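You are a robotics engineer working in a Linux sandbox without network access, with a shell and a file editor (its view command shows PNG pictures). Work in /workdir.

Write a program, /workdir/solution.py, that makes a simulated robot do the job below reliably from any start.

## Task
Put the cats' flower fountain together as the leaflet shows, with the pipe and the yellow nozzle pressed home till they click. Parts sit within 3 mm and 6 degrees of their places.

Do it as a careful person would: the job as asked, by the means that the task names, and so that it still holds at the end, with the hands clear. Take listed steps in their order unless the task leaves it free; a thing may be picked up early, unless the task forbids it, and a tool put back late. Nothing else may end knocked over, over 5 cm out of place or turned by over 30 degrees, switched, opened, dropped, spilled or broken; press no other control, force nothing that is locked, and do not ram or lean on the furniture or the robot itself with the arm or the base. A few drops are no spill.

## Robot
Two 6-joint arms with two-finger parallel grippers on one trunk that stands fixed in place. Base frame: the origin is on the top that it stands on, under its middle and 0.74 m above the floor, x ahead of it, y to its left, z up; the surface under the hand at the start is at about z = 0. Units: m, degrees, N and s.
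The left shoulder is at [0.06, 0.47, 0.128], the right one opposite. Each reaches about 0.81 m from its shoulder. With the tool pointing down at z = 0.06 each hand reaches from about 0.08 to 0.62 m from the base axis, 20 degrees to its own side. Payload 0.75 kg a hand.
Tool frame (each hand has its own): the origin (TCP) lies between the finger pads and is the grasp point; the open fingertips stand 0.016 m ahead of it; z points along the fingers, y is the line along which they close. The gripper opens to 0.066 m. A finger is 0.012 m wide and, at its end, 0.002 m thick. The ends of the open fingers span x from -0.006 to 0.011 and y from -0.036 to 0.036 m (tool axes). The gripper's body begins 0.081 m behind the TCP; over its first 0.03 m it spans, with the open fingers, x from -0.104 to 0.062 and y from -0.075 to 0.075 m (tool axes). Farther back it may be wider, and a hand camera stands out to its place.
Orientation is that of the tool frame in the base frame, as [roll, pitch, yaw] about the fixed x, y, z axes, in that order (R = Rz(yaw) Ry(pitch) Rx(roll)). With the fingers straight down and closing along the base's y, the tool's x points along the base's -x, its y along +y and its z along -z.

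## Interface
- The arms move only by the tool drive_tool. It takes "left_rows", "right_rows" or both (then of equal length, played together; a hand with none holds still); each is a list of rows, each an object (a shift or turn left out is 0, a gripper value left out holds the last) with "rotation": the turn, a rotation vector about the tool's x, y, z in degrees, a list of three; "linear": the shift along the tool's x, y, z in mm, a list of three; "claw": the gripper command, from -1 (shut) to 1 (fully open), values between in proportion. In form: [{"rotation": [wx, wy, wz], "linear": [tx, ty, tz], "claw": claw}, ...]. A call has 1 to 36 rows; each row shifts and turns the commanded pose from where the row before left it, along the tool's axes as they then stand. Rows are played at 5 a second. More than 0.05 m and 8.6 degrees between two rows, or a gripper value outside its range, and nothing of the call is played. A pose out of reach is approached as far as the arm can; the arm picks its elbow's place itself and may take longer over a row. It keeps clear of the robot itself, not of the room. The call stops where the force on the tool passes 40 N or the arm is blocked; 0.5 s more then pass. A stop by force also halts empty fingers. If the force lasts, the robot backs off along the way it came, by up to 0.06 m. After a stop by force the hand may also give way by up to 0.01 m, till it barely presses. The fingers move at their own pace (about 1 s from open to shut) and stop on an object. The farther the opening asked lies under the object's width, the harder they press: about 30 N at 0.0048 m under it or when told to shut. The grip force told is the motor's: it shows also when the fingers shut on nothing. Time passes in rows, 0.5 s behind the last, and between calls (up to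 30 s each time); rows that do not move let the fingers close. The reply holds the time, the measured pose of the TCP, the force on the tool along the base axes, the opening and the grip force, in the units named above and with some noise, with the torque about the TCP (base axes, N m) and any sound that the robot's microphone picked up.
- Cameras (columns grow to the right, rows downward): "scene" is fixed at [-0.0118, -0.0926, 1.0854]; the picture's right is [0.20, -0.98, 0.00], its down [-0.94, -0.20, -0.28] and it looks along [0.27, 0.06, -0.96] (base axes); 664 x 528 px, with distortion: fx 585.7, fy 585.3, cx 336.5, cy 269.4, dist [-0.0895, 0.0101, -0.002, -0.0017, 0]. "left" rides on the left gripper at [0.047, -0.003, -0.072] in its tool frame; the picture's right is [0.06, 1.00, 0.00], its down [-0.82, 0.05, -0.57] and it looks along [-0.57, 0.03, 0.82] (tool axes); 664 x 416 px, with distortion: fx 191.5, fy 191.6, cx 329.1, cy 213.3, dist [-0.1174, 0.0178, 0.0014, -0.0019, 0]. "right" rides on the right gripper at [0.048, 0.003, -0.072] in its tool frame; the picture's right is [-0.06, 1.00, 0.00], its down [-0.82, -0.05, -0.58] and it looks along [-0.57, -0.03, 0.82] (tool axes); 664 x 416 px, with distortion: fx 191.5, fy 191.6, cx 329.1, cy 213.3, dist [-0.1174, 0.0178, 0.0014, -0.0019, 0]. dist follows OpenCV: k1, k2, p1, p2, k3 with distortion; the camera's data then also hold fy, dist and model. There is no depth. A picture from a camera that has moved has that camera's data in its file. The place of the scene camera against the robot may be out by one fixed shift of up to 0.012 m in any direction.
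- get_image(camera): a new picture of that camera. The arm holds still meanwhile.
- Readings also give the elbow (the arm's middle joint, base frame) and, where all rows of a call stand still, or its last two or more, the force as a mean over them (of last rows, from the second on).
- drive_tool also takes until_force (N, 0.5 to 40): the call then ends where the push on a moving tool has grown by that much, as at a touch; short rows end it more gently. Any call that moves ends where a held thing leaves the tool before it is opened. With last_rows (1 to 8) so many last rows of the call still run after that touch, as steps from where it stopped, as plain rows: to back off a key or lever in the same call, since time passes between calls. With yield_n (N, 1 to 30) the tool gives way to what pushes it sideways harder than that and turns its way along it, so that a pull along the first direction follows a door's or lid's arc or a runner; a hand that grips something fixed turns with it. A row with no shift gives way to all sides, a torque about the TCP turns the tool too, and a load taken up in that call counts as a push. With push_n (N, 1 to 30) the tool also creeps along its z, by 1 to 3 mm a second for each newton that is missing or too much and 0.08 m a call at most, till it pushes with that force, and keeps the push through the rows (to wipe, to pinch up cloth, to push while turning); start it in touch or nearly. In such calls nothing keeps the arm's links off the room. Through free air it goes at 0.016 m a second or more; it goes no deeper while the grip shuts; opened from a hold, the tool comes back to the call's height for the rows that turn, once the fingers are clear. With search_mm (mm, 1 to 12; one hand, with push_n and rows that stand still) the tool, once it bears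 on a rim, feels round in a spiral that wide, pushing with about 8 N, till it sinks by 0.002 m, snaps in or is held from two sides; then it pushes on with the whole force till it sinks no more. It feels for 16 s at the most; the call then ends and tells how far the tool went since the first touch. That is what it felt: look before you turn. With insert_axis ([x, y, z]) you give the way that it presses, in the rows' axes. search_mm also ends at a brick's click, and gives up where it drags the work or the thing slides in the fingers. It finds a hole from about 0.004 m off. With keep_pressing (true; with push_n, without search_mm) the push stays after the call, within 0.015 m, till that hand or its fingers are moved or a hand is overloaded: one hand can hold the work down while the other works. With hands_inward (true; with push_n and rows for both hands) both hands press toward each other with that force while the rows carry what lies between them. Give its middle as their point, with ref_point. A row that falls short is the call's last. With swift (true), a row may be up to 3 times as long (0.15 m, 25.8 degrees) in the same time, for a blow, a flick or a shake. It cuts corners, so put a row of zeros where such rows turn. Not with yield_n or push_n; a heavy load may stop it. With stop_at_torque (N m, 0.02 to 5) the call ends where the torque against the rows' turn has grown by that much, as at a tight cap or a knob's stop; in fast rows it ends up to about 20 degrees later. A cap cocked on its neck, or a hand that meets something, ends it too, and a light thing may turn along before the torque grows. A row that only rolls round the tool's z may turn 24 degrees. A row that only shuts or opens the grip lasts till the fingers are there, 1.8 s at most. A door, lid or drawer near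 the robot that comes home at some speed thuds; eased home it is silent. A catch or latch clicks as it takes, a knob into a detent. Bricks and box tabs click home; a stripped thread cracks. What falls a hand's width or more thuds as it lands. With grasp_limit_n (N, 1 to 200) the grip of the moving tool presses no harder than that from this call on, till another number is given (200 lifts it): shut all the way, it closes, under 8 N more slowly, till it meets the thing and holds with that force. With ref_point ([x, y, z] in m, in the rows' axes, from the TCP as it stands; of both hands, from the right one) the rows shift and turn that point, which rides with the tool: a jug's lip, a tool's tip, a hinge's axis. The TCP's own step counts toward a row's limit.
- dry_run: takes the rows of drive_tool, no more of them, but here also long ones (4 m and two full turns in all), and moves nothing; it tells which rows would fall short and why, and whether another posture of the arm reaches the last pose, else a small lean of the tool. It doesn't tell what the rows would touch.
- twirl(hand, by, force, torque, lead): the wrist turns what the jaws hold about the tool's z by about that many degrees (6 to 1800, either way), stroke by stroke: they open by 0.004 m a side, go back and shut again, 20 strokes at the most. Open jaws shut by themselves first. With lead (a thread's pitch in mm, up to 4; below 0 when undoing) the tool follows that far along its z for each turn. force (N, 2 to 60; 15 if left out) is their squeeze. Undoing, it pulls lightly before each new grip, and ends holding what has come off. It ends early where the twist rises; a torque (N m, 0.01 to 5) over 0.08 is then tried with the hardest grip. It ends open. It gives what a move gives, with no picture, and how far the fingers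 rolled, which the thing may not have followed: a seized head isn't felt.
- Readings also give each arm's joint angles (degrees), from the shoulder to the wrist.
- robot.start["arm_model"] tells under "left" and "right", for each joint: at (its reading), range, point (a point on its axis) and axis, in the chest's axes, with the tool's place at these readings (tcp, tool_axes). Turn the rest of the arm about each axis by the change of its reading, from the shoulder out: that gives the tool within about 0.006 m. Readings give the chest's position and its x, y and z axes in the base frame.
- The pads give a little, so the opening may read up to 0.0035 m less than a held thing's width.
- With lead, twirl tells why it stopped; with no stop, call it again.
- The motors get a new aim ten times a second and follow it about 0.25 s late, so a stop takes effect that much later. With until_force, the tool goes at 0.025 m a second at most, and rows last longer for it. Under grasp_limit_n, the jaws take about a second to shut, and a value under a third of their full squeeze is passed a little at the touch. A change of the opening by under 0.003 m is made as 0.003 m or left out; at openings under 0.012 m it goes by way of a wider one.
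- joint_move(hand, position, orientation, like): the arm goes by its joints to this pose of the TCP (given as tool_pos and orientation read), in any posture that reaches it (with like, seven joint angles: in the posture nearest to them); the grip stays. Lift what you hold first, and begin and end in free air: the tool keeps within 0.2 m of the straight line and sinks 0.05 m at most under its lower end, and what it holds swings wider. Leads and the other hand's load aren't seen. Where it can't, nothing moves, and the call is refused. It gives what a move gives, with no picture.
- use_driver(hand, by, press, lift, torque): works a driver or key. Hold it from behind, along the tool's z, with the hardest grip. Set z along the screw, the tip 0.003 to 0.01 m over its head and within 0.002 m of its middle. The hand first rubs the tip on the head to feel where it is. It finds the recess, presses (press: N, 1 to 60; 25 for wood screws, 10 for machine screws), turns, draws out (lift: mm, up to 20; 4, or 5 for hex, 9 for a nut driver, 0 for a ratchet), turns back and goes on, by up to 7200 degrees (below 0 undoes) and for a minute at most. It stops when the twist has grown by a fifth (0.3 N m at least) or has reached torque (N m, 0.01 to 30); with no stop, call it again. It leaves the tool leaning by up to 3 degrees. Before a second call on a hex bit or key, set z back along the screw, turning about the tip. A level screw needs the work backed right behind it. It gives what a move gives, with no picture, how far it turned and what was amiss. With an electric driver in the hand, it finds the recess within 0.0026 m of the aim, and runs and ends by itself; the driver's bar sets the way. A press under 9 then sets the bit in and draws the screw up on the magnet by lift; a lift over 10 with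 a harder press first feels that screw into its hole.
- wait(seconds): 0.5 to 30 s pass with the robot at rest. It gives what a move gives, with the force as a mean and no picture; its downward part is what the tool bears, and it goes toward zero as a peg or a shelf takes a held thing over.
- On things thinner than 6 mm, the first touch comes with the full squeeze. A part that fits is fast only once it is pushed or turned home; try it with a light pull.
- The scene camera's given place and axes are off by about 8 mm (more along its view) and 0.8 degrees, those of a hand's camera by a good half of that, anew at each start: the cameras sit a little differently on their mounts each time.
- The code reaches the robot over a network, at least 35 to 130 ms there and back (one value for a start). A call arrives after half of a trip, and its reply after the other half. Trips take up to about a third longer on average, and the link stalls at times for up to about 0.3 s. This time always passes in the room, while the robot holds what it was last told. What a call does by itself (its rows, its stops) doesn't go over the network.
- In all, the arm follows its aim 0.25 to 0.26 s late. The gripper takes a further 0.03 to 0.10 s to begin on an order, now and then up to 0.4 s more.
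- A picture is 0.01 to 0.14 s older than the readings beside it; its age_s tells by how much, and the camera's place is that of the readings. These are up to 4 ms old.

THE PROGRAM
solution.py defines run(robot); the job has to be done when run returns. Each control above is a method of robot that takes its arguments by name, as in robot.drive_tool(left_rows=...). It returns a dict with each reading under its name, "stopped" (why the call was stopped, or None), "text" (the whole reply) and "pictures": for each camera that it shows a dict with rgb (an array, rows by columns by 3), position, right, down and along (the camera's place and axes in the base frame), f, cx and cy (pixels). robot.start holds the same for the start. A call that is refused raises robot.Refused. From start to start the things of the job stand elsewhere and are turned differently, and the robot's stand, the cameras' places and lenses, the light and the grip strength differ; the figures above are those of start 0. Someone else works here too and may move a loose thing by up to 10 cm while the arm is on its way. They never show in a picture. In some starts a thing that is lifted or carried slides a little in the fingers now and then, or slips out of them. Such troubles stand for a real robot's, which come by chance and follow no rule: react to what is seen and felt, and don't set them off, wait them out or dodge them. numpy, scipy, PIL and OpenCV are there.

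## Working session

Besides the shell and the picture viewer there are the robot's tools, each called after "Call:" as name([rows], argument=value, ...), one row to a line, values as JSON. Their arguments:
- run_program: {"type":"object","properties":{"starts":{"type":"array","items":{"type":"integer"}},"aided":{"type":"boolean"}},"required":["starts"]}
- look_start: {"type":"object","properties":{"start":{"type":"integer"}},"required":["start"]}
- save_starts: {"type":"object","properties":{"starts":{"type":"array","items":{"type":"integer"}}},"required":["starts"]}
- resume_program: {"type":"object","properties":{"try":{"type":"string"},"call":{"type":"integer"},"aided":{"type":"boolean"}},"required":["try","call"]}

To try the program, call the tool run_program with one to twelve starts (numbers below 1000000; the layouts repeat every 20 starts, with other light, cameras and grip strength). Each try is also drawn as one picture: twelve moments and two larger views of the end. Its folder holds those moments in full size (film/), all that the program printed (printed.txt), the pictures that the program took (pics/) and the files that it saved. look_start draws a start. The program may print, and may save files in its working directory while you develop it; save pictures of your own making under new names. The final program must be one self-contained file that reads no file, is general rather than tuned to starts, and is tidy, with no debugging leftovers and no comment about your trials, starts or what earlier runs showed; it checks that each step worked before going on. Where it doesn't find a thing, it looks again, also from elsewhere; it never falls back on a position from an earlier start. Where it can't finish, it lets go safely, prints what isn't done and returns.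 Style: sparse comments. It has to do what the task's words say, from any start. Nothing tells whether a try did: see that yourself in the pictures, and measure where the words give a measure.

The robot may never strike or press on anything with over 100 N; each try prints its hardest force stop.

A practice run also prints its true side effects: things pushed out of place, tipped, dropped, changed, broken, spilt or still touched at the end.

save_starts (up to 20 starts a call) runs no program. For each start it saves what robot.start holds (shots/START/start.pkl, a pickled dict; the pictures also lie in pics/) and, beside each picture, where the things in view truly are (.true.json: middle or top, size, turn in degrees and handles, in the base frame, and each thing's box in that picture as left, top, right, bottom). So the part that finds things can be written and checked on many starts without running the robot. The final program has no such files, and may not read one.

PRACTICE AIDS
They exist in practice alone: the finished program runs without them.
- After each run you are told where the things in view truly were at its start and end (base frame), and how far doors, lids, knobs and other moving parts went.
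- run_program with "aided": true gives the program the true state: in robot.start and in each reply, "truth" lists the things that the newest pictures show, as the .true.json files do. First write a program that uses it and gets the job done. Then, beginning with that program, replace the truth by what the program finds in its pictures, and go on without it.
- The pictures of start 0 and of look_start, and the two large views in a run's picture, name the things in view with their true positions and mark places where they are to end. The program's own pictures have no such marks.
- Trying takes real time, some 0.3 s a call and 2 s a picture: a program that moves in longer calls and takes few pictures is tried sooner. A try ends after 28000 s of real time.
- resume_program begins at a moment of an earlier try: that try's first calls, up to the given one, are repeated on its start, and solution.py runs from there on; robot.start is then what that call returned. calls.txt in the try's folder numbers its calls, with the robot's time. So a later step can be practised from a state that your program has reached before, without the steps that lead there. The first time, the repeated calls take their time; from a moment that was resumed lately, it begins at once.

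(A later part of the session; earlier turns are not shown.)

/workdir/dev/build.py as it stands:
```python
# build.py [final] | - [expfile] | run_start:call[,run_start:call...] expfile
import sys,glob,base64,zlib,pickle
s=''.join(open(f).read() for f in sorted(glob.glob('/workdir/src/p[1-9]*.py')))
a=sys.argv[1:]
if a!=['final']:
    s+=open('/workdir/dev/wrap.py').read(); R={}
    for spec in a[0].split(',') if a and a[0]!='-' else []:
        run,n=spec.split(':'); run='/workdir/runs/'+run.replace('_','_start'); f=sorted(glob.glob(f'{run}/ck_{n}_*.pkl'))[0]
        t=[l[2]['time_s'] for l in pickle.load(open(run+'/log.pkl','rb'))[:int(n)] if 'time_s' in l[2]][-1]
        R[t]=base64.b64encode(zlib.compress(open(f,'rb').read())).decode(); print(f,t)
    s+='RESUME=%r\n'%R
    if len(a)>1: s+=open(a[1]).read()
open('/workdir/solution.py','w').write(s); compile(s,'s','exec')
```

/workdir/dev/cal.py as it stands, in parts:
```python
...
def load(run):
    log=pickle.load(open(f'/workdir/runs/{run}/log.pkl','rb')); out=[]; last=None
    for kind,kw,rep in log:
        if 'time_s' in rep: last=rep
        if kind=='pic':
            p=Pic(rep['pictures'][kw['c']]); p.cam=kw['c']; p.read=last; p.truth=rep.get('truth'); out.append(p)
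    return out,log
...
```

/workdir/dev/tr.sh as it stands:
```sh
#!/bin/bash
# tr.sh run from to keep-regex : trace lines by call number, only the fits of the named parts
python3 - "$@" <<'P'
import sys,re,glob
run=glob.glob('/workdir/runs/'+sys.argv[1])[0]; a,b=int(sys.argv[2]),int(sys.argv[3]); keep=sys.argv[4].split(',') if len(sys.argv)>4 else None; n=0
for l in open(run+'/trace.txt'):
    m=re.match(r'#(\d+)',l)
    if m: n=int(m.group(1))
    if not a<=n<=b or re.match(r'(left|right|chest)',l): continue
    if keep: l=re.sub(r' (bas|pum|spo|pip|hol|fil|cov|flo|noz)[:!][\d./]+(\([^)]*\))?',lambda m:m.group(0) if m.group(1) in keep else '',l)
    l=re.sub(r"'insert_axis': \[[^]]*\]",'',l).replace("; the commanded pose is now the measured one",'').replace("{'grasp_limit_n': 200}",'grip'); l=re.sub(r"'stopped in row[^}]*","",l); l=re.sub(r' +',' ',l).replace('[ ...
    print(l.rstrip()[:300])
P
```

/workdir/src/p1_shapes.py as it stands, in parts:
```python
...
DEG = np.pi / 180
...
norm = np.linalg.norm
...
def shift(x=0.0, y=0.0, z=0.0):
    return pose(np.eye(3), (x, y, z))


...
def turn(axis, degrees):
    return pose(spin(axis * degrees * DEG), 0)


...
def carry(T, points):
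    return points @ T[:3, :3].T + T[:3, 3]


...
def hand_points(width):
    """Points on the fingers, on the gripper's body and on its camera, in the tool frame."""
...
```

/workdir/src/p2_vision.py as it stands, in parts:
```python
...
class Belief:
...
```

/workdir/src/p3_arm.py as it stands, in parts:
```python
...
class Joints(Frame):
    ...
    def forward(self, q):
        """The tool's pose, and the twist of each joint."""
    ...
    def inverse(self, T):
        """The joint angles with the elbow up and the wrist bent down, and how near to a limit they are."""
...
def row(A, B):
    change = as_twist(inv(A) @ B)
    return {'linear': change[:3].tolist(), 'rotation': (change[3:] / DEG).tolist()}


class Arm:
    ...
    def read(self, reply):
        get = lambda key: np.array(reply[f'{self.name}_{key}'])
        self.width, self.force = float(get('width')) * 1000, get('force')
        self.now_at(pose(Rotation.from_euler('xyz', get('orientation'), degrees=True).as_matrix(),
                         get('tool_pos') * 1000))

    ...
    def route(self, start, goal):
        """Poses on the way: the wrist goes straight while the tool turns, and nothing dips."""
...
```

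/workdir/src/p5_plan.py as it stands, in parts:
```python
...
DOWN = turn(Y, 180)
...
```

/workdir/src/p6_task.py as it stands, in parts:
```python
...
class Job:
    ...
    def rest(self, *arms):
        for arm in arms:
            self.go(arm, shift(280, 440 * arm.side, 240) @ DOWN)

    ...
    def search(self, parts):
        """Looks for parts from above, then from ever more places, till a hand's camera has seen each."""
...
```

```bash
cd /workdir; python3 - <<'P'
import pickle
L=pickle.load(open('runs/018_start127/log.pkl','rb'))
for n in (31,46,48,50,52,71,73,75,77):
    k,kw,r=L[n-1]; print(n,k,r['text'][:700].replace('\n',' | '),'\n')
P
dev/tr.sh 018_start127 84 160 pum | grep -v judge | grep -E "^#[0-9]+ t|plan ->" | cut -c1-120
```

```text
31 drive_tool time_s: 57.0 | left_tool_pos: [0.2307, 0.445, 0.0789] | left_orientation: [176.6, -2.4, 177.2] | left_force: [0.2, 0.3, 3.1] | left_mean force: [0.44, 0.04, 3.08] | left_wrist_torque: [-0.02, 0.11, 0.04] | left_width: 0.0539 | left_grasp_force: 0.0 | left_joint angles: [11.8, -26.4, 0.0, 145.4, -3.3, 64.0, 10.4] | left_elbow: [-0.019, 0.4859, 0.423] | right_tool_pos: [0.2762, -0.4403, 0.2419] | right_orientation: [-178.2, -1.3, -178.7] | right_force: [-2.9, 0.2, -2.8] | right_mean force: [-2.14, 0.83, -1.68] | right_wrist_torque: [0.0, -0.04, -0.07] | right_width: 0.0661 | right_grasp_force: 0.1 | right_joint angles: [9.3, -25.6, 0.0, 112.3, -1.6, 94.8, 7.8] | right_elbow: [-0.0148, -0.4821, 0.4239] | left joints allow a turn ab 

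46 drive_tool time_s: 96.8 | left_tool_pos: [0.2017, 0.4572, 0.0795] | left_orientation: [-178.2, -2.7, 88.4] | left_force: [2.7, 0.8, 1.9] | left_mean force: [1.7, 1.71, 2.52] | left_wrist_torque: [-0.05, 0.13, -0.01] | left_width: 0.0479 | left_grasp_force: 0.1 | left_joint angles: [8.7, -34.5, 0.0, 150.2, -2.8, 66.5, -81.7] | left_elbow: [-0.059, 0.488, 0.4091] | right_tool_pos: [0.277, -0.4406, 0.2426] | right_orientation: [-178.2, -1.2, -178.7] | right_force: [-0.8, -0.6, 1.4] | right_mean force: [-0.7, 0.64, 0.04] | right_wrist_torque: [0.0, 0.03, -0.03] | right_width: 0.0661 | right_grasp_force: 0.2 | right_joint angles: [9.1, -25.5, 0.0, 112.2, -1.6, 94.9, 7.6] | right_elbow: [-0.0148, -0.4821, 0.4239] | left joints allow a turn about 

48 drive_tool time_s: 98.0 | left_tool_pos: [0.2016, 0.4573, 0.0794] | left_orientation: [-178.1, -2.7, 88.4] | left_force: [2.8, 0.5, 1.5] | left_wrist_torque: [0.0, 0.15, -0.03] | left_width: 0.0479 | left_grasp_force: 0.0 | left_joint angles: [8.7, -34.5, 0.0, 150.2, -2.8, 66.5, -81.7] | left_elbow: [-0.059, 0.488, 0.4091] | left hand out of reach, approached as far as the arm can: row 1 (row 1: the arm would meet the robot's body; short by 0.01 m and 0.0 degrees) | right_tool_pos: [0.277, -0.4406, 0.2426] | right_orientation: [-178.2, -1.2, -178.7] | right_force: [-1.3, -0.5, 0.1] | right_wrist_torque: [-0.01, 0.0, -0.05] | right_width: 0.0661 | right_grasp_force: 0.1 | right_joint angles: [9.1, -25.5, 0.0, 112.2, -1.6, 94.9, 7.6] | r 

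50 drive_tool time_s: 99.1 | left_tool_pos: [0.2014, 0.4573, 0.0793] | left_orientation: [-178.1, -2.8, 88.4] | left_force: [2.1, -1.2, 1.6] | left_wrist_torque: [-0.03, 0.11, 0.01] | left_width: 0.0479 | left_grasp_force: 0.0 | left_joint angles: [8.7, -34.5, 0.0, 150.3, -2.8, 66.5, -81.7] | left_elbow: [-0.059, 0.488, 0.4091] | left hand out of reach, approached as far as the arm can: row 1 (row 1: the arm would meet the robot's body; short by 0.013 m and 3.0 degrees) | right_tool_pos: [0.277, -0.4406, 0.2426] | right_orientation: [-178.2, -1.2, -178.7] | right_force: [-1.0, 0.3, 0.0] | right_wrist_torque: [-0.03, 0.02, -0.03] | right_width: 0.0661 | right_grasp_force: 0.1 | right_joint angles: [9.1, -25.5, 0.0, 112.2, -1.6, 94.9, 7.6 

52 drive_tool time_s: 101.7 | left_tool_pos: [0.2028, 0.4574, 0.0817] | left_orientation: [-178.1, -2.9, 88.3] | left_force: [-0.1, -0.1, 2.7] | left_mean force: [0.59, 0.41, 2.73] | left_wrist_torque: [-0.02, 0.05, 0.01] | left_width: 0.0479 | left_grasp_force: 0.0 | left_joint angles: [8.7, -34.4, 0.0, 149.7, -2.9, 67.0, -81.7] | left_elbow: [-0.059, 0.488, 0.4091] | right_tool_pos: [0.277, -0.4406, 0.2426] | right_orientation: [-178.2, -1.2, -178.7] | right_force: [-0.3, -0.5, -0.8] | right_mean force: [-0.19, 0.47, -0.12] | right_wrist_torque: [0.0, 0.01, -0.02] | right_width: 0.0661 | right_grasp_force: 0.1 | right_joint angles: [9.1, -25.5, 0.0, 112.2, -1.6, 94.9, 7.6] | right_elbow: [-0.0148, -0.4821, 0.4239] | left joints allow a turn 

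71 drive_tool time_s: 153.5 | left_tool_pos: [0.2036, 0.4647, 0.1265] | left_orientation: [178.9, 3.0, -90.8] | left_force: [3.5, -1.0, 2.8] | left_mean force: [1.66, 0.64, 3.05] | left_wrist_torque: [0.02, 0.09, 0.03] | left_width: 0.0476 | left_grasp_force: 0.1 | left_joint angles: [6.0, -39.0, 0.0, 143.1, -2.9, 77.4, 95.9] | left_elbow: [-0.0819, 0.4852, 0.3989] | right_tool_pos: [0.2771, -0.4408, 0.2425] | right_orientation: [-178.2, -1.2, -178.7] | right_force: [0.8, -0.1, -0.2] | right_mean force: [0.19, 0.17, 0.23] | right_wrist_torque: [0.02, -0.03, -0.04] | right_width: 0.0661 | right_grasp_force: 0.2 | right_joint angles: [9.1, -25.5, 0.0, 112.1, -1.6, 94.9, 7.6] | right_elbow: [-0.0139, -0.4821, 0.424] | left joints allow a turn ab 

73 drive_tool time_s: 156.1 | left_tool_pos: [0.2016, 0.4618, 0.0952] | left_orientation: [178.2, 2.6, -91.5] | left_force: [0.3, 0.3, 3.9] | left_mean force: [0.63, -0.53, 3.2] | left_wrist_torque: [-0.02, 0.11, 0.1] | left_width: 0.0476 | left_grasp_force: 0.1 | left_joint angles: [6.6, -36.4, 0.0, 147.9, -2.5, 70.5, 96.0] | left_elbow: [-0.069, 0.485, 0.4052] | right_tool_pos: [0.2771, -0.4408, 0.2425] | right_orientation: [-178.2, -1.2, -178.7] | right_force: [-0.6, 0.3, 0.4] | right_mean force: [0.32, 0.18, 0.44] | right_wrist_torque: [0.0, -0.01, -0.01] | right_width: 0.0661 | right_grasp_force: 0.0 | right_joint angles: [9.1, -25.5, 0.0, 112.1, -1.6, 94.9, 7.6] | right_elbow: [-0.0139, -0.4821, 0.424] | left joints allow a turn about t 

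75 drive_tool time_s: 160.1 | left_tool_pos: [0.2011, 0.463, 0.0848] | left_orientation: [177.8, 2.6, -91.4] | left_force: [0.7, 0.1, 4.2] | left_mean force: [0.74, 0.73, 3.26] | left_wrist_torque: [-0.01, 0.12, -0.03] | left_width: 0.0476 | left_grasp_force: 0.1 | left_joint angles: [6.1, -35.2, 0.0, 149.5, -2.5, 68.1, 95.7] | left_elbow: [-0.0639, 0.483, 0.4071] | right_tool_pos: [0.2771, -0.4408, 0.2425] | right_orientation: [-178.2, -1.2, -178.7] | right_force: [-0.5, 0.0, -0.1] | right_mean force: [-0.19, 0.4, 0.22] | right_wrist_torque: [-0.02, 0.0, -0.02] | right_width: 0.0661 | right_grasp_force: 0.1 | right_joint angles: [9.1, -25.5, 0.0, 112.1, -1.6, 94.9, 7.6] | right_elbow: [-0.0139, -0.4821, 0.424] | left joints allow a turn abou 

77 drive_tool time_s: 163.1 | left_tool_pos: [0.2006, 0.4627, 0.0838] | left_orientation: [177.8, 2.6, -91.2] | left_force: [-0.2, 1.5, 2.8] | left_mean force: [0.87, 0.5, 3.22] | left_wrist_torque: [-0.07, 0.15, -0.03] | left_width: 0.0476 | left_grasp_force: 0.1 | left_joint angles: [6.3, -35.1, 0.0, 149.6, -2.5, 67.9, 96.1] | left_elbow: [-0.063, 0.4839, 0.4082] | right_tool_pos: [0.2771, -0.4408, 0.2425] | right_orientation: [-178.2, -1.3, -178.7] | right_force: [-0.1, 0.2, 0.0] | right_mean force: [-0.38, -0.19, -0.14] | right_wrist_torque: [-0.03, 0.02, -0.03] | right_width: 0.0661 | right_grasp_force: 0.1 | right_joint angles: [9.1, -25.5, 0.0, 112.1, -1.6, 94.9, 7.6] | right_elbow: [-0.0139, -0.4821, 0.424] | left joints allow a turn  

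#84 t178.7 l 22 [283.0 444.8 285.2] F [-4.6 1.3 -5.2] w47.9
#86 t184.8 l 9 [224.2 462.4 206.4] F [5.0 -0.7 3.4] w47.9
#88 t190.2 l 8 [183.0 474.4 223.2] F [2.8 -3.5 4.0] w47.9
#90 t193.4 l 11 [182.0 460.2 229.6] F [2.3 2.4 4.5] w47.9
== plan -> [left,g(24,180,20),[180.0 0.0 0.0]/90,False]
#93 t210.9 l 20 [207.5 460.9 207.9] F [1.5 1.5 1.3] w47.9
#94 t212.0 l 3 grip [207.4 460.9 207.8] F [0.5 1.3 0.8] w47.9
#96 t215.3 l 13 [207.8 464.0 130.7] F [-0.4 -0.3 3.2] w47.9
#98 t218.1 l 10 [209.5 464.2 99.7] F [2.6 -0.1 2.1] w47.9
#100 t221.9 l 15 [211.4 468.5 89.2] F [3.1 -0.7 2.3] w47.9
#102 t224.4 l 9 [213.1 467.1 90.0] F [2.4 -1.1 3.5] w47.9
#103 t226.8 l 9 [213.4 469.1 89.4] F [0.5 -0.7 3.7] w47.9
#104 t229.2 l 9 [212.9 468.0 89.1] F [2.3 0.2 3.4] w47.9
#106 t231.5 l 3 grip [212.3 468.5 87.9] F [3.3 -0.9 1.7] w0.0
#107 t233.3 l 3 grip [212.1 468.6 87.8] F [4.7 -0.8 -1.1] w47.6
#108 t235.3 l 7 [219.0 469.5 194.8] F [0.4 0.8 -4.1] w47.6
#109 t240.5 l 23 [283.6 442.4 284.9] F [-4.3 0.5 -3.5] w47.6
#111 t246.9 l 10 [227.3 461.6 221.0] F [4.2 -3.2 3.2] w47.6
#113 t252.8 l 10 [191.6 478.4 237.7] F [2.5 -2.6 4.0] w47.6
#115 t256.7 l 14 [185.6 461.1 241.5] F [0.9 -0.5 4.2] w47.6
== plan -> [left,g(24,180,38),[150.0 120.0 0.0]/-150,False]
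#118 t273.0 l 21 [212.0 460.0 213.5] F [2.0 0.8 2.1] w47.6
#119 t274.1 l 3 grip [211.9 460.1 213.4] F [2.1 1.2 2.2] w47.6
#121 t277.6 l 13 [210.3 458.0 133.4] F [0.5 -1.2 4.2] w47.6
#123 t280.9 l 10 [213.1 459.8 105.1] F [-1.3 -2.6 3.3] w47.6
#125 t285.2 l 15 [214.9 461.4 93.7] F [0.8 0.3 2.4] w47.6
#127 t288.4 l 9 [218.1 459.2 96.8] F [2.0 -0.6 3.5] w47.6
#128 t291.1 l 11 [217.0 461.7 94.8] F [-0.8 -1.2 3.7] w47.6
#129 t293.5 l 9 [217.0 459.5 95.9] F [0.3 -0.1 3.4] w47.6
#131 t296.1 l 3 grip [216.5 459.7 94.9] F [-0.2 0.3 1.2] w0.0
#132 t297.8 l 3 grip [216.7 459.4 94.6] F [2.1 -1.2 -0.8] w48.3
#133 t299.8 l 7 [220.7 457.5 199.5] F [-0.6 0.3 -4.6] w48.3
#134 t305.0 l 23 [281.4 434.7 284.3] F [-5.4 0.1 -5.9] w48.3
#136 t311.1 l 9 [229.6 463.4 217.5] F [3.8 -1.4 3.4] w48.3
#138 t317.2 l 10 [190.9 476.2 236.1] F [2.8 -2.8 3.4] w48.3
#140 t321.0 l 14 [186.8 462.1 240.4] F [2.8 1.4 4.6] w48.3
== plan -> [left,g(24,0,0),[180.0 40.0 0.0]/-120,False]
#143 t339.9 l 24 [206.3 456.5 203.5] F [0.1 -2.7 3.9] w48.3
#144 t341.1 l 3 grip [206.2 456.6 203.4] F [0.1 -2.7 3.0] w48.3
#146 t344.7 l 13 [204.8 457.6 126.7] F [-0.4 -1.6 2.2] w48.3
#148 t347.4 l 9 [202.6 457.7 93.7] F [0.1 -1.6 2.8] w48.3
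#150 t351.3 l 15 [201.9 458.2 82.0] F [0.7 2.5 3.0] w48.3
#152 t353.9 l 8 [201.6 459.9 82.4] F [0.8 -2.6 2.9] w48.3
#153 t356.3 l 9 [202.2 457.4 81.8] F [1.1 2.5 3.5] w48.3
#154 t358.5 l 8 [202.1 458.7 80.5] F [0.3 -1.7 3.2] w48.3
#156 t360.6 l 3 grip [201.7 459.0 79.8] F [2.6 -0.9 2.2] w0.0
#157 t362.3 l 3 grip [201.5 459.0 79.4] F [0.6 -0.7 0.3] w47.9
#158 t364.3 l 7 [207.5 458.4 185.1] F [-1.6 2.2 -3.2] w47.9
#159 t369.3 l 22 [284.3 442.9 284.6] F [-4.0 2.6 -5.1] w47.9
```

```bash
cd /workdir; ls runs/018_start127/ | grep -v -E "^(o|s)[0-9]|^ck" ; ls runs/018_start127/film
```

```text
calls.txt
film
film.png
log.pkl
pics
printed.txt
solution.py
trace.txt
00_0s.png
01_29s.png
02_60s.png
03_98s.png
04_144s.png
05_204s.png
06_273s.png
07_369s.png
08_496s.png
09_560s.png
10_658s.png
11_750s.png
```

```bash
cd /workdir; python3 - <<'P'
import pickle,glob,re
L=pickle.load(open('runs/018_start127/log.pkl','rb'))
for n in (46,75,100,104,125,129,150,154):
    k,kw,r=L[n-1]; print(n,r['left_tool_pos'],r['left_orientation'],r['left_joint angles'], re.findall(r'out of reach[^|\n]*',r['text']))
print(L[45][2]['text'][600:])
s=pickle.load(open('shots/0/start.pkl','rb'))
print(s['arm_model']['left'])
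# all shortfalls in all runs
for f in sorted(glob.glob('runs/01[0-8]*/log.pkl')):
    try: L=pickle.load(open(f,'rb'))
    except Exception: continue
    c=[(i+1,re.findall(r'(left|right) hand out of reach.*?\((.*?)\)',r.get('text',''))[0],r) for i,(k,kw,r) in enumerate(L) if 'out of reach' in r.get('text','')]
    if c and '127' not in f: print(f,len(c),[(i,m,r[m[0]+'_joint angles']) for i,m,r in c[:2]])
    mx=max(max(r['left_joint angles'][3],r['right_joint angles'][3]) for k,kw,r in L if 'left_joint angles' in r)
    if mx>146: print(f,'max elbow',mx)
P
```

```text
46 [0.2017, 0.4572, 0.0795] [-178.2, -2.7, 88.4] [8.7, -34.5, 0.0, 150.2, -2.8, 66.5, -81.7] []
75 [0.2011, 0.463, 0.0848] [177.8, 2.6, -91.4] [6.1, -35.2, 0.0, 149.5, -2.5, 68.1, 95.7] []
100 [0.2114, 0.4685, 0.0892] [-178.8, 25.1, -88.7] [30.0, -27.8, 0.0, 148.1, -22.9, 73.6, 130.2] []
104 [0.2129, 0.468, 0.0891] [-178.6, 25.3, -89.6] [30.4, -27.7, 0.0, 148.1, -23.3, 73.3, 129.9] []
125 [0.2149, 0.4614, 0.0937] [-176.5, 42.7, -88.7] [44.6, -15.9, 0.0, 145.9, -31.2, 82.5, 147.9] []
129 [0.217, 0.4595, 0.0959] [-176.2, 43.3, -89.6] [45.5, -15.8, 0.0, 145.5, -31.8, 82.9, 147.8] []
150 [0.2019, 0.4582, 0.082] [-178.1, -2.9, 88.4] [8.5, -34.7, 0.0, 149.8, -2.9, 67.2, -81.9] []
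154 [0.2021, 0.4587, 0.0805] [-178.1, -2.6, 88.7] [7.9, -34.6, 0.0, 150.0, -2.6, 66.7, -82.3] []
 0.0, 112.2, -1.6, 94.9, 7.6]
right_elbow: [-0.0148, -0.4821, 0.4239]
left joints allow a turn about the tool's z of: [90.0, -10.0]
chest position: [-0.0001, -0.0001, 0.1279]
chest axes: [[1.0, 0.0, 0.0], [0.0, 1.0, 0.0], [0.0, 0.0, 1.0]]
{'at': [28.74, 3.57, 0.0, 84.55, 0.1, 93.03, 28.64], 'range': [[-175.0, 175.0], [-104.0, 70.0], [0.0, 0.0], [2.0, 178.0], [-175.0, 175.0], [-105.0, 126.0], [-175.0, 175.0]], 'point': [[0.06, 0.47, -0.048], [0.06, 0.47, 0.0], [0.06, 0.47, 0.0], [0.1285, 0.4324, 0.2957], [0.3038, 0.3363, 0.3023], [0.3914, 0.2883, 0.3056], [0.3895, 0.2891, 0.2008]], 'axis': [[0.0, 0.0, -1.0], [0.4808, 0.8768, 0.0], [0.0, 0.0, 0.0], [0.4808, 0.8768, 0.0], [-0.8764, 0.4805, -0.0328], [0.4808, 0.8768, -0.0017], [0.0184, -0.0082, 0.9998]], 'slides': [False, False, False, False, False, False, False], 'tcp': [0.3878, 0.2899, 0.1059], 'tool_axes': [[-0.9998, 0.0009, 0.0176], [0.0011, 1.0, 0.0082], [-0.0176, 0.0082, -0.9998]]}
runs/011_start100/log.pkl max elbow 150.2
runs/011_start106/log.pkl max elbow 146.2
runs/011_start107/log.pkl max elbow 150.9
runs/013_start103/log.pkl max elbow 147.9
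runs/013_start104/log.pkl max elbow 151.4
runs/013_start108/log.pkl max elbow 146.9
runs/013_start109/log.pkl max elbow 147.2
runs/013_start112/log.pkl max elbow 151.1
runs/013_start115/log.pkl max elbow 148.5
runs/013_start116/log.pkl max elbow 147.6
runs/018_start120/log.pkl max elbow 150.3
runs/018_start121/log.pkl max elbow 147.8
runs/018_start123/log.pkl 1 [(758, ('left', "row 9: the arm would meet the robot's body; short by 0.009 m and 0.0 degrees"), [95.7, 33.8, 0.0, 83.6, -60.1, 42.9, 89.1])]
runs/018_start123/log.pkl max elbow 148.1
runs/018_start124/log.pkl max elbow 151.2
runs/018_start125/log.pkl 4 [(94, ('left', "row 15: the arm would meet the robot's body; short by 0.012 m and 4.0 degrees"), [93.9, 11.0, 0.0, 90.4, -0.1, 70.4, 6.7]), (106, ('left', 'row 3: joint 5 at its end (1 is at the shoulder'), [74.3, 10.4, 0.0, 86.4, -8.7, 125.3, -81.7])]
runs/018_start126/log.pkl max elbow 146.4
runs/018_start127/log.pkl max elbow 150.3
```

```bash
cd /workdir; cat > dev/x_dry.py <<'P'
def _run(r):
    job=Job(r); arm=job.arms[0]; job.rest(*job.arms); rng=np.random.default_rng(1); out=[]
    cur=arm.joints.forward(arm.aim)[0]; n=0
    while n<700:
        if n%3: 
            d=rng.uniform(100,200); b=rng.uniform(-80,20)*DEG; x,y=60+d*np.cos(b),470+d*np.sin(b)
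        else: x,y=rng.uniform(90,220),rng.uniform(-100,330)
        bearing=np.arctan2(y-470,x-60)/DEG
        T=shift(x,y,10)@turn(Z,bearing+rng.uniform(-150,150))@turn(Y,-rng.uniform(-45,50))@DOWN
        path=[shift(z=z)@T for z in range(200,-1,-10)]
        if min(arm.joints.inverse(P)[1] for P in path[::4])<3: continue
        way=arm.route(cur,path[0]); way=[way[len(way)//4],way[len(way)//2],way[3*len(way)//4]]
        poses=[cur]+way+path
        rep=r.r.dry_run(left_rows=[row(a,b) for a,b in zip(poses,poses[1:])]); n+=1
        out.append((T,rep))
    pickle.dump(out,open('dry.pkl','wb')); print(out[0][1],out[1][1],out[2][1])
P
python3 dev/build.py - dev/x_dry.py
```

```text
(no output)
```

Call:
run_program(starts=[0], aided=true)

```text
start 0: the program ran to its end; ended at 60 s after 702 calls; force stops 0; side effects: none; picture: runs/019_start0/film.png
truly, at the start (base frame, m): fountain basin middle [0.378, -0.045, 0.043], turned 136.0 degrees; fountain pump middle [0.248, 0.338, 0.026], turned -88.0 degrees; intake sponge middle [0.25, 0.271, 0.02], turned -88.0 degrees; filter holder middle [0.392, -0.378, 0.019], turned -96.0 degrees; carbon filter middle [0.268, -0.295, 0.017], turned -6.0 degrees; carbon filter middle [0.253, -0.43, 0.017], turned -6.0 degrees; fountain cover middle [0.383, 0.279, 0.019], turned -88.0 degrees; fountain flower middle [0.26, 0.144, 0.014], turned -88.0 degrees; riser pipe middle [0.252, 0.211, 0.054], turned -88.0 degrees; yellow nozzle middle [0.36, 0.138, 0.014], turned -88.0 degrees; flower fountain tray middle [0.336, 0.249, 0.013], turned -88.0 degrees; flower fountain leaflet middle [0.623, -0.028, 0.133], turned -90.0 degrees; green shorts middle [0.364, 0.562, 0.036], its own corners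 (two of the hem, then the upper outer ends) [[0.404, 0.61, 0.005], [0.294, 0.591, 0.005], [0.277, 0.613, 0.03], [0.407, 0.653, 0.009]], the middle of its top edge [0.279, 0.57, 0.049], 19% lying open; clothes basket middle [0.355, 0.56, 0.043], turned -90.0 degrees; flower fountain tray middle [0.348, -0.373, 0.008], turned -96.0 degrees
truly, at the end (base frame, m): fountain basin middle [0.378, -0.045, 0.043], turned 136.0 degrees; fountain pump middle [0.248, 0.338, 0.026], turned -88.0 degrees; intake sponge middle [0.25, 0.271, 0.02], turned -88.0 degrees; filter holder middle [0.392, -0.378, 0.019], turned -96.0 degrees; carbon filter middle [0.268, -0.295, 0.017], turned -6.0 degrees; carbon filter middle [0.253, -0.43, 0.017], turned -6.0 degrees; fountain cover middle [0.383, 0.279, 0.019], turned -88.0 degrees; fountain flower middle [0.26, 0.144, 0.014], turned -88.0 degrees; riser pipe middle [0.252, 0.211, 0.054], turned -88.0 degrees; yellow nozzle middle [0.36, 0.138, 0.014], turned -88.0 degrees; flower fountain tray middle [0.348, -0.373, 0.008], turned -96.0 degrees; green shorts middle [0.364, 0.562, 0.036], its own corners (two of the hem, then the upper outer ends) [[0.404, 0.61, 0.005], [0.294, 0.591, 0.005], [0.277, 0.613, 0.03], [0.407, 0.653, 0.009]], the middle of its top edge [0.279, 0.57, 0.049], 19% lying open; clothes basket middle [0.355, 0.56, 0.043], turned -90.0 degrees; flower fountain tray middle [0.336, 0.249, 0.013], turned -88.0 degrees
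, 20, 21, 22, 23, 24 (row 19: the arm would meet the robot's body; short by 0.005 m and 0.0 degrees; no clear posture reaches the last pose from here; it does with the tool turned by [11.0, 10.0, 1.0] degrees about the base axes)", 'truth': [{'name': 'fountain basin', 'centre': [0.378, -0.045, 0.043], 'size': [0.2, 0.16, 0.086], 'yaw': 136.0, 'tilt': 0, 'foot_top_z': [0.0, 0.086]}, {'name': 'fountain pump', 'centre': [0.248, 0.338, 0.026], 'size': [0.04, 0.034, 0.041], 'yaw': -88.0, 'tilt': 0, 'foot_top_z': [0.005, 0.046]}, {'name': 'intake sponge', 'centre': [0.25, 0.271, 0.02], 'size': [0.022, 0.034, 0.03], 'yaw': -88.0, 'tilt': 0, 'foot_top_z': [0.005, 0.035]}, {'name': 'filter holder', 'centre': [0.392, -0.378, 0.019], 'size': [0.187, 0.147, 0.027], 'yaw': -96.0, 'tilt': 0, 'foot_top_z': [0.005, 0.032]}, {'name': 'carbon filter', 'centre': [0.268, -0.295, 0.017], 'size': [0.056, 0.12, 0.024], 'yaw': -6.0, 'tilt': 0, 'foot_top_z': [0.005, 0.029]}, {'name': 'carbon filter', 'centre': [0.253, -0.43, 0.017], 'size': [0.056, 0.12, 0.024], 'yaw': -6.0, 'tilt': 0, 'foot_top_z': [0.005, 0.029]}, {'name': 'fountain cover', 'centre': [0.383, 0.279, 0.019], 'size': [0.2, 0.16, 0.028], 'yaw': -88.0, 'tilt': 0, 'foot_top_z': [0.005, 0.033]}, {'name': 'fountain flower', 'centre': [0.26, 0.144, 0.014], 'size': [0.057, 0.052, 0.018], 'yaw': -88.0, 'tilt': 0, 'foot_top_z': [0.005, 0.023]}, {'name': 'riser pipe', 'centre': [0.252, 0.211, 0.054], 'size': [0.012, 0.012, 0.098], 'yaw': -88.0, 'tilt': 0, 'foot_top_z': [0.005, 0.103]}, {'name': 'yellow nozzle', 'centre': [0.36, 0.138, 0.014], 'size': [0.022, 0.022, 0.018], 'yaw': -88.0, 'tilt': 0, 'foot_top_z': [0.005, 0.023]}, {'name': 'flower fountain tray', 'centre': [0.348, -0.373, 0.008], 'size': [0.29, 0.29, 0.016], 'yaw': -96.0, 'tilt':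 0, 'foot_top_z': [0.0, 0.016]}, {'name': 'green shorts', 'centre': [0.364, 0.562, 0.036], 'corners': [[0.458, 0.505, 0.019], [0.484, 0.66, 0.014], [0.239, 0.651, 0.022], [0.216, 0.494, 0.05]], 'top_z': 0.1, 'own_corners': [[0.404, 0.61, 0.005], [0.294, 0.591, 0.005], [0.277, 0.613, 0.03], [0.407, 0.653, 0.009]], 'lies_open': 0.19, 'neck': [0.279, 0.57, 0.049]}, {'name': 'clothes basket', 'centre': [0.355, 0.56, 0.043], 'size': [0.216, 0.288, 0.085], 'yaw': -90.0, 'tilt': 0, 'foot_top_z': [0.0, 0.085]}, {'name': 'flower fountain tray', 'centre': [0.336, 0.249, 0.013], 'size': [0.29, 0.29, 0.025], 'yaw': -88.0, 'tilt': 0, 'foot_top_z': [0.0, 0.025]}], 'pictures': {}}
calls 2 t 6.6 cpu 5
```

```bash
cd /workdir; cat > dev/t13.py <<'P'
import pickle,re,glob,numpy as np
exec(''.join(open(f).read() for f in sorted(glob.glob('/workdir/src/p[1-5]*.py'))))
out=pickle.load(open('runs/019_start0/dry.pkl','rb'))
class R: start=pickle.load(open('shots/0/start.pkl','rb'))
arm=Arm(R,Belief(),'left',None)
data=[]
from collections import Counter; C=Counter()
for T,rep in out:
    t=rep['text']; m=re.search(r'rows? ([\d, ]+)\(row (\d+): ([^;]*); short by ([\d.]+) m',t)
    if not m: C['ok']+=1; data.append((T,None)); continue
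    C[m.group(3)[:40]]+=1
    rows=[int(x) for x in re.findall(r'\d+',m.group(1))]
    if 'body' not in m.group(3): continue
    k=24
    if 24 not in rows: data.append((T,None)); continue
    while k-1 in rows: k-=1
    if k<=4: C['high']+=1; continue
    z=200-(k-4)*10+ (float(m.group(4))*1000 if int(m.group(2))==k else 5)
    data.append((T,z))
print(C, out[0][1]['text'][:300])
pickle.dump(data,open('/tmp/dry.pkl','wb'))
np.set_printoptions(precision=0,suppress=True,linewidth=200)
for T,z in data[:110]:
    if z is None: continue
    P=shift(z=z)@T; q=arm.joints.inverse(P)[0]/DEG; w=carry(P,arm.joints.wrist)
    h=carry(P,hand_points(66)); 
    print(P[:3,3],'q',q,'wrist',w-[60,470,128],'%.0f'%norm(w-[60,470,128]),'hand->shoulder axis %.0f'%norm(h[:,:2]-[60,470],axis=1).min(),'trunk %.0f'%norm(h[:,:2],axis=1).min())
P
python3 dev/t13.py
```

```text
Counter({"the arm would meet the robot's body": 368, 'ok': 332, 'high': 1}) every row is in reach
[164. 390.  99.] q [ 28. -42. 150.   6.  72.  87.] wrist [114. -61. 170.] 214 hand->shoulder axis 55 trunk 360
[ 94. 319.  65.] q [ 85. -32. 152.  -7.  59.  87.] wrist [  13. -151.  136.] 203 hand->shoulder axis 75 trunk 251
[147. 398. 101.] q [ 71. -40. 151. -17.  80. -53.] wrist [  44. -126.  161.] 209 hand->shoulder axis 39 trunk 273
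[222. 463.  85.] q [ 58. -45. 165. -46.  68. 111.] wrist [ 48. -77. 105.] 139 hand->shoulder axis 45 trunk 395
[153. 423.  99.] q [ 34. -13. 140.  -3.  92.  -4.] wrist [ 190. -127.  126.] 261 hand->shoulder axis 86 trunk 348
[175. 474. 130.] q [ 53. -51. 152. -28.  89. 113.] wrist [ 61. -79. 175.] 202 hand->shoulder axis 19 trunk 394
[179. 470. 101.] q [ 47. -28. 150. -26.  86. -37.] wrist [ 114. -120.  132.] 212 hand->shoulder axis 49 trunk 338
[ 84. 345. 105.] q [117. -53. 156. -24.  75.  88.] wrist [-41. -79. 160.] 183 hand->shoulder axis 28 trunk 263
[173. 326.  17.] q [  35.  -13.  152.   21.   47. -118.] wrist [ 153. -108.   81.] 204 hand->shoulder axis 108 trunk 274
[224. 505.  19.] q [ 22.   1. 147. -31.  65. 154.] wrist [207. -84.  46.] 228 hand->shoulder axis 91 trunk 436
[111. 294.  25.] q [ 44. -10. 151.  34.  55.  44.] wrist [ 141. -136.   71.] 208 hand->shoulder axis 107 trunk 278
[151. 367.  99.] q [ 26. -21. 142.  16.  83.  29.] wrist [184. -88. 147.] 252 hand->shoulder axis 94 trunk 345
[192. 371.  55.] q [ 52. -20. 148. -14.  62. 133.] wrist [ 117. -149.  120.] 224 hand->shoulder axis 80 trunk 323
[186. 462. 101.] q [-24. -21. 143.  17.  86.  27.] wrist [186.  81. 141.] 247 hand->shoulder axis 85 trunk 470
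[169. 385. 100.] q [ 36. -39. 148.   1.  72.  47.] wrist [114. -83. 172.] 222 hand->shoulder axis 73 trunk 347
[166. 371.  92.] q [ 79. -39. 154. -27.  71. -71.] wrist [  24. -128.  144.] 194 hand->shoulder axis 54 trunk 259
[145. 374. 102.] q [ 34. -46. 152.  10.  72. -73.] wrist [ 94. -64. 171.] 205 hand->shoulder axis 42 trunk 309
[216. 503.  74.] q [ -9. -32. 150.  -2.  61.  61.] wrist [153.  24. 146.] 213 hand->shoulder axis 82 trunk 475
[152. 414. 107.] q [ 74. -32. 150. -22.  88. -38.] wrist [  43. -151.  148.] 215 hand->shoulder axis 43 trunk 291
[124. 332.  54.] q [ 59. -34. 156.   6.  54. 129.] wrist [  71. -115.  124.] 184 hand->shoulder axis 24 trunk 293
[189. 481. 105.] q [ -30.  -28.  145.   16.   83. -143.] wrist [155.  90. 159.] 239 hand->shoulder axis 45 trunk 454
[193. 512. 101.] q [ 10. -51. 156. -20.  68.  72.] wrist [ 92. -17. 160.] 185 hand->shoulder axis 48 trunk 445
[174. 509. 104.] q [-35. -41. 149.  10.  77.  59.] wrist [110.  76. 172.] 218 hand->shoulder axis 45 trunk 478
[147. 418. 112.] q [ -5. -61. 155.  17.  81. 104.] wrist [ 66.   6. 174.] 186 hand->shoulder axis 2 trunk 393
[202. 368.  23.] q [  -2.   -1.  149.   37.   64. -151.] wrist [213.   8.  46.] 218 hand->shoulder axis 100 trunk 391
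[196. 461.  87.] q [   6.  -41.  152.   -2.   67. -139.] wrist [129. -14. 159.] 205 hand->shoulder axis 9 trunk 369
[177. 367.  81.] q [ 57. -31. 149. -13.  66. 109.] wrist [  88. -134.  148.] 218 hand->shoulder axis 81 trunk 317
[110. 379. 102.] q [ 78. -54. 154.  -9.  77.  71.] wrist [ 18. -86. 171.] 192 hand->shoulder axis 22 trunk 317
[172. 500. 104.] q [ -21.  -45.  150.    3.   76. -110.] wrist [112.  42. 175.] 212 hand->shoulder axis 38 trunk 412
[108. 377. 106.] q [  51.  -48.  151.    6.   79. -105.] wrist [ 67. -84. 177.] 207 hand->shoulder axis 30 trunk 274
[140. 392. 102.] q [  29.  -39.  149.    8.   79. -139.] wrist [121. -68. 169.] 219 hand->shoulder axis 20 trunk 308
[135. 369.  99.] q [ 84. -19. 143. -19.  87. -27.] wrist [  22. -205.  133.] 246 hand->shoulder axis 83 trunk 240
[200. 442.  93.] q [ 23. -38. 150.  -9.  69. -88.] wrist [128. -55. 163.] 214 hand->shoulder axis 64 trunk 366
[ 92. 373. 107.] q [ 82. -49. 151.  -6.  79. -73.] wrist [  14. -105.  178.] 207 hand->shoulder axis 27 trunk 260
[181. 343.  47.] q [ 55. -25. 152. -10.  52. -95.] wrist [  95. -138.  117.] 204 hand->shoulder axis 89 trunk 249
[243. 411.  34.] q [ 53. -13. 154. -43.  54. -49.] wrist [ 107. -141.   71.] 191 hand->shoulder axis 100 trunk 320
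[108. 332.  75.] q [ 86. -43. 156. -13.  59.  60.] wrist [   8. -114.  141.] 182 hand->shoulder axis 65 trunk 265
[224. 439.  75.] q [ 54. -15. 150. -36.  75. -38.] wrist [ 114. -157.   94.] 216 hand->shoulder axis 89 trunk 339
[162. 500. 192.] q [ 71. -52. 147. -36. 114. 125.] wrist [ 32. -92. 205.] 227 hand->shoulder axis 3 trunk 405
[176. 416.  65.] q [ 26. -41. 156.  -1.  62.  19.] wrist [108. -53. 137.] 182 hand->shoulder axis 52 trunk 372
[192. 416.  84.] q [ 21. -38. 151.   1.  66. 138.] wrist [129. -50. 156.] 208 hand->shoulder axis 17 trunk 385
[213. 410.  76.] q [ 72. -32. 160. -43.  67. -57.] wrist [  40. -121.  101.] 163 hand->shoulder axis 51 trunk 296
[ 97. 339.  92.] q [ 54.  -8. 137.  14.  89.  16.] wrist [ 147. -201.  116.] 274 hand->shoulder axis 102 trunk 263
[168. 325.  63.] q [  17.  -22.  154.   38.   62. -124.] wrist [160. -48. 102.] 196 hand->shoulder axis 89 trunk 322
[192. 400.  18.] q [ 27. -29. 162.   1.  41.  -8.] wrist [114. -57.  89.] 155 hand->shoulder axis 70 trunk 364
[181. 465. 112.] q [ -58.  -35.  154.   32.   89. -136.] wrist [ 73. 119. 133.] 193 hand->shoulder axis 36 trunk 432
[198. 428.  85.] q [ -6. -48. 158.  18.  62. -66.] wrist [ 98.  10. 146.] 176 hand->shoulder axis 58 trunk 373
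[146. 385. 100.] q [ 43. -40. 149.   1.  76.  11.] wrist [ 99. -93. 171.] 218 hand->shoulder axis 54 trunk 329
[106. 315.  70.] q [117. -30. 158. -37.  65. 120.] wrist [ -62. -124.  107.] 175 hand->shoulder axis 61 trunk 257
[191. 504. 104.] q [ 31. -15. 146. -29.  89. 150.] wrist [ 178. -107.  110.] 235 hand->shoulder axis 61 trunk 415
[161. 406. 102.] q [ 15. -54. 155.  11.  71. -55.] wrist [ 83. -22. 168.] 189 hand->shoulder axis 44 trunk 325
[150. 324.  38.] q [ 52. -25. 154.   7.  48. -65.] wrist [  98. -125.  108.] 192 hand->shoulder axis 90 trunk 262
[159. 371.  82.] q [  2. -50. 162.  31.  67.  87.] wrist [ 87.  -3. 129.] 156 hand->shoulder axis 11 trunk 367
[258. 444.  27.] q [-31.  -5. 152.  47.  58.  37.] wrist [168. 100.  51.] 203 hand->shoulder axis 112 trunk 478
[196. 371.  49.] q [ 18. -40. 163.  22.  43. -58.] wrist [ 99. -33. 106.] 149 hand->shoulder axis 70 trunk 321
[127. 332.  65.] q [ 70. -30. 151.  -5.  62. -59.] wrist [  55. -151.  136.] 211 hand->shoulder axis 78 trunk 225
[207. 470.  84.] q [  9. -41. 153.  -7.  63.  55.] wrist [126. -20. 154.] 200 hand->shoulder axis 71 trunk 429
[164. 423.  99.] q [ 14. -18. 141.   6.  89.   9.] wrist [211. -51. 139.] 258 hand->shoulder axis 84 trunk 392
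[212. 504.  79.] q [ 23. -50. 162. -32.  59. -99.] wrist [ 80. -34. 125.] 152 hand->shoulder axis 4 trunk 383
[191. 358.  80.] q [ -10.  -19.  155.   44.   74. -138.] wrist [166.  28.  90.] 191 hand->shoulder axis 79 trunk 380
[229. 447.  22.] q [-14. -15. 153.  24.  51.  54.] wrist [176.  43.  83.] 199 hand->shoulder axis 96 trunk 453
```

```bash
cd /workdir; cat > dev/t14.py <<'P'
import pickle,re,glob,numpy as np
exec(''.join(open(f).read() for f in sorted(glob.glob('/workdir/src/p[1-5]*.py'))))
class R: start=pickle.load(open('shots/0/start.pkl','rb'))
arm=Arm(R,Belief(),'left',None)
data=pickle.load(open('/tmp/dry.pkl','rb'))
im=np.full((900,1500,3),255,np.uint8)
for T,z in data:
    P=shift(z=z or 0)@T; p=P[:3,3]
    c=(0,160,0) if z is None else (0,0,255)
    if z is not None and p[2]>92: c=(255,0,0)
    cv2.circle(im,(int(p[0]*2)+50,int(880-(p[1]+100)*1.35)),3,c,-1)
    if p[1]>250:
        cv2.circle(im,(700+int(np.hypot(p[0]-60,p[1]-470)*3),int(420-p[2]*2)),3,c,-1)
    elif p[1]<200: cv2.circle(im,(700+int(np.hypot(p[0],p[1])*3),int(880-p[2]*2)),3,c,-1)
for r in range(0,260,50): cv2.line(im,(700+3*r,0),(700+3*r,900),(200,200,200))
for z in range(0,210,50):
    for b in (420,880): cv2.line(im,(700,b-2*z),(1500,b-2*z),(200,200,200))
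cv2.imwrite('/tmp/a.png',im)
P
python3 dev/t14.py
```

```text
(no output)
```

View /tmp/a.png

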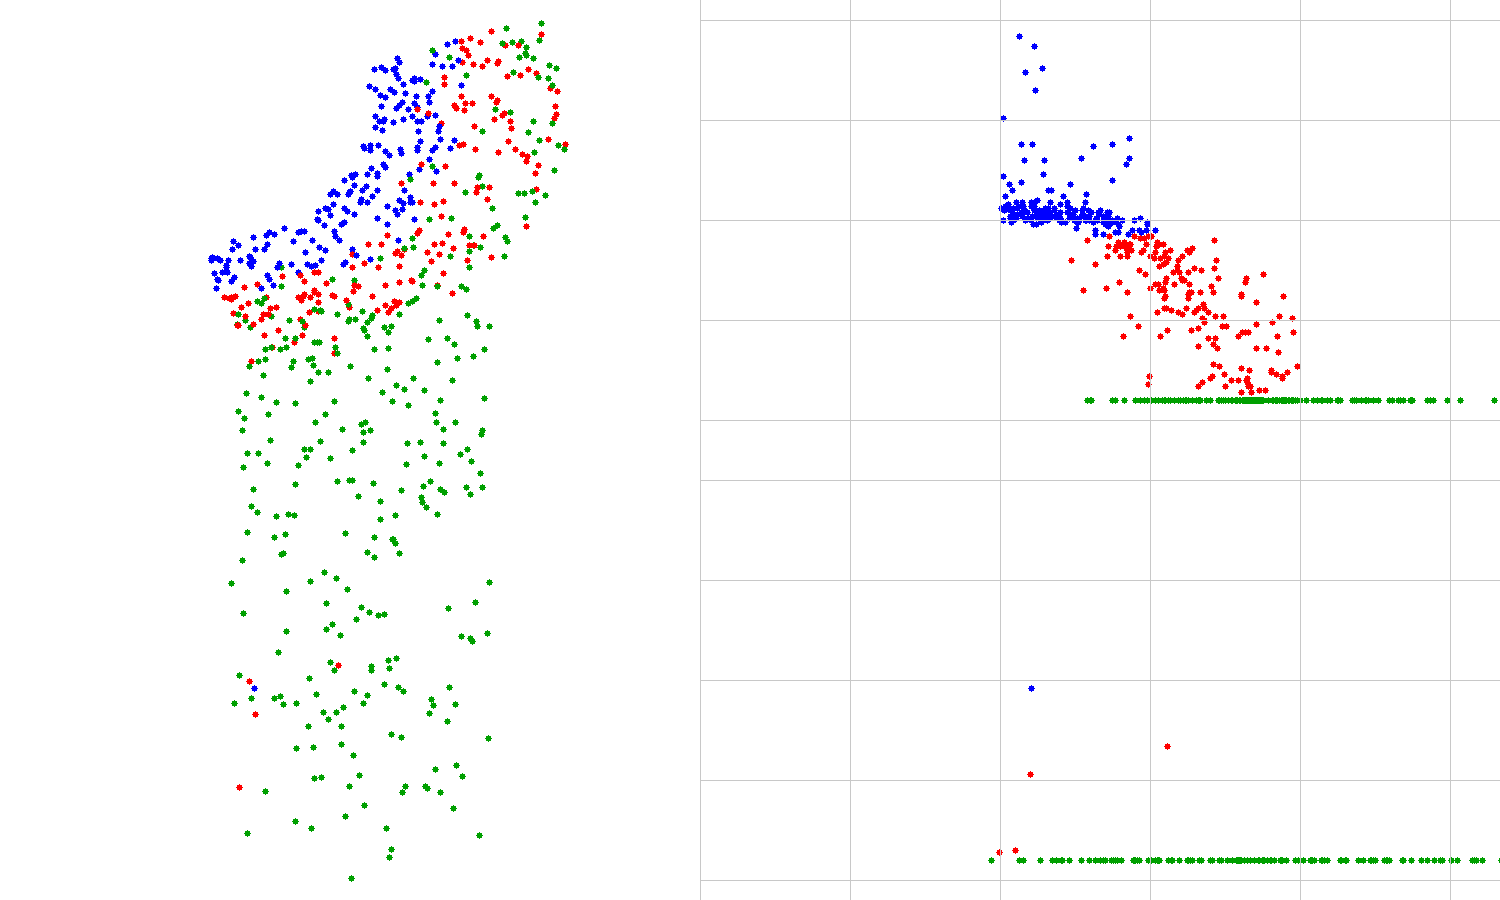

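```bash
cd /workdir; cat > dev/t15.py <<'P'
import pickle,re,glob,numpy as np
from scipy.optimize import least_squares
exec(''.join(open(f).read() for f in sorted(glob.glob('/workdir/src/p[1-5]*.py'))))
class R: start=pickle.load(open('shots/0/start.pkl','rb'))
arm=Arm(R,Belief(),'left',None)
data=[d for d in pickle.load(open('/tmp/dry.pkl','rb')) if d[0][1,3]>230]
Ps=np.array([shift(z=z or 0)@T for T,z in data]); hit=np.array([z is not None for T,z in data])
np.set_printoptions(precision=1,suppress=True,linewidth=200)
def sdf(p,c,hx,hy,r,h,m):
    d=abs(p[...,:2]-c)-[hx-r,hy-r]; flat=norm(d.clip(0),axis=-1)+d.max(-1).clip(None,0)-r; tall=p[...,2]-h
    return np.hypot(flat.clip(0),tall.clip(0))+np.maximum(flat,tall).clip(None,0)-m
def run(name,pts,x0,obst):
    def res(x):
        L=pts(x); p=np.einsum('nij,kj->nki',Ps[:,:3,:3],L[:,:3])+Ps[:,None,:3,3]
        g=(obst(p,x)-L[:,3]).min(1); return np.where(hit,g,g.clip(None,0))
    s=least_squares(res,x0,loss='soft_l1',f_scale=2); r=res(s.x)
    print(name,s.x,'abs pct',np.percentile(abs(r[hit]),[50,80,95,100]),'free inside',np.sort(r[~hit])[:5]); return r
H=hand_points(66); F=np.column_stack([H,np.zeros(len(H))])
cyl=lambda p,x: sdf(p,np.array([x[0],470]),x[1],x[1],x[1],x[2],x[3])
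box=lambda p,x: sdf(p,np.array([x[0],470]),x[1],x[4],0,x[2],x[3])
run('fingers cyl',lambda x:F[:144],[60,90,50,30],cyl)
run('fingers box',lambda x:F[:144],[60,90,50,30,90],box)
run('all cyl',lambda x:F,[60,90,50,30],cyl)
ax=lambda x:np.array([(0,0,z,r) for z,r in zip(np.linspace(x[-3],x[-2],20),np.linspace(0,x[-1],20))])
r=run('axis cyl',ax,[60,90,50,50,0,-100,0],cyl)
r=run('axis box',ax,[60,90,50,50,90,0,-100,0],box)
i=np.argsort(-abs(r))[:10]; print([(Ps[k,:3,3],round(r[k])) for k in i])
P
python3 dev/t15.py
```

```text
fingers cyl [ 68.8 171.5 156.5 -68.8] abs pct [ 2.6  4.3 18.5 87.2] free inside [-8.  -6.9 -4.  -2.6 -2. ]
fingers box [-950.8 1037.6   24.2   93.6   22.1] abs pct [ 4.8 11.2 20.  67.7] free inside [-10.5 -10.1  -9.9  -9.   -8.6]
all cyl [  69.3  240.1  225.9 -139.1] abs pct [ 2.3  5.7 18.3 88.2] free inside [-36.1 -20.3 -15.5 -14.4 -13.8]
axis cyl [ 66.9 107.5  69.6  43.   -8.1 -62.3  19.5] abs pct [ 3.6  8.6 24.8 85.2] free inside [-36.3 -22.3 -22.  -21.  -14. ]
axis box [-169.7  246.8   17.8  159.    11.9  -35.9  -55.2    5.8] abs pct [ 6.2 11.2 19.6 53.3] free inside [-40.2 -31.  -28.5 -22.8 -17.1]
[(array([162.2, 500.2, 192. ]), 53), (array([ 80.7, 360.3, 187. ]), 52), (array([ 85.1, 358.7, 176. ]), 42), (array([180., 419.,  10.]), -40), (array([149.1, 408. , 174. ]), 39), (array([127. , 380.6, 165. ]), 33), (array([115.9, 353.7,  10. ]), -31), (array([192.2, 400.4,  18. ]), -30), (array([191.1, 514.5,  10. ]), -28), (array([116.5, 346.7,  66. ]), -27)]
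```

```bash
cd /workdir; cat > dev/moved.py <<'P'
import pickle,glob,sys,numpy as np
# jumps of things between consecutive truths while not held
for f in sorted(glob.glob('/workdir/runs/%s/log.pkl'%sys.argv[1])):
    try: L=pickle.load(open(f,'rb'))
    except Exception: continue
    last={}; out=[]
    for i,(k,kw,r) in enumerate(L):
        if 'left_tool_pos' in r: T=[np.array(r[h+'_tool_pos']) for h in('left','right')]; W=[r[h+'_grasp_force'] for h in('left','right')]
        for n in list(last):
            if any(w>3 and np.linalg.norm(t-last[n][0])<0.06 for t,w in zip(T,W)): last[n]=(last[n][0]*np.nan,0)
        th=r.get('truth') or []
        if k!='get_image': continue
        for t in th:
            n=t['name']
            if n in('flower fountain tray','carbon filter') or 'fountain' not in n and n not in('intake sponge','filter holder','riser pipe','yellow nozzle'): continue
            c=np.array(t['centre'])
            if n in last and np.isnan(last[n][0][0]): continue
            if n in last and np.linalg.norm(c-last[n][0])>0.008: out.append((i+1,n,(last[n][0]*1000).astype(int).tolist(),(c*1000).astype(int).tolist(),'yaw',last[n][1],t['yaw']))
            last[n]=(c,t['yaw'])
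    if out: print(f.split('/')[-2],out)
P
python3 dev/moved.py '0*' 2>&1 | cut -c1-330
```

```text
Traceback (most recent call last):
  File "/workdir/dev/moved.py", line 10, in <module>
    if any(w>3 and np.linalg.norm(t-last[n][0])<0.06 for t,w in zip(T,W)): last[n]=(last[n][0]*np.nan,0)
                                                                    ^
NameError: name 'T' is not defined. Did you mean: 't'?
```

```bash
cd /workdir; sed -i "s/    last={}; out=\[\]/    last={}; out=[]; T=W=[]/" dev/moved.py; python3 dev/moved.py '0*' 2>&1 | cut -c1-330
```

```text
013_start103 [(71, 'intake sponge', [275, 292, 20], [277, 361, 20], 'yaw', -91.0, -91.0)]
018_start120 [(152, 'filter holder', [392, -378, 19], [395, -347, 19], 'yaw', -96.0, -96.0)]
018_start124 [(449, 'fountain flower', [265, 99, 14], [242, 75, 21], 'yaw', -91.0, -149.0)]
018_start127 [(32, 'fountain pump', [226, 439, 26], [200, 456, 26], 'yaw', -91.0, -90.0)]
```

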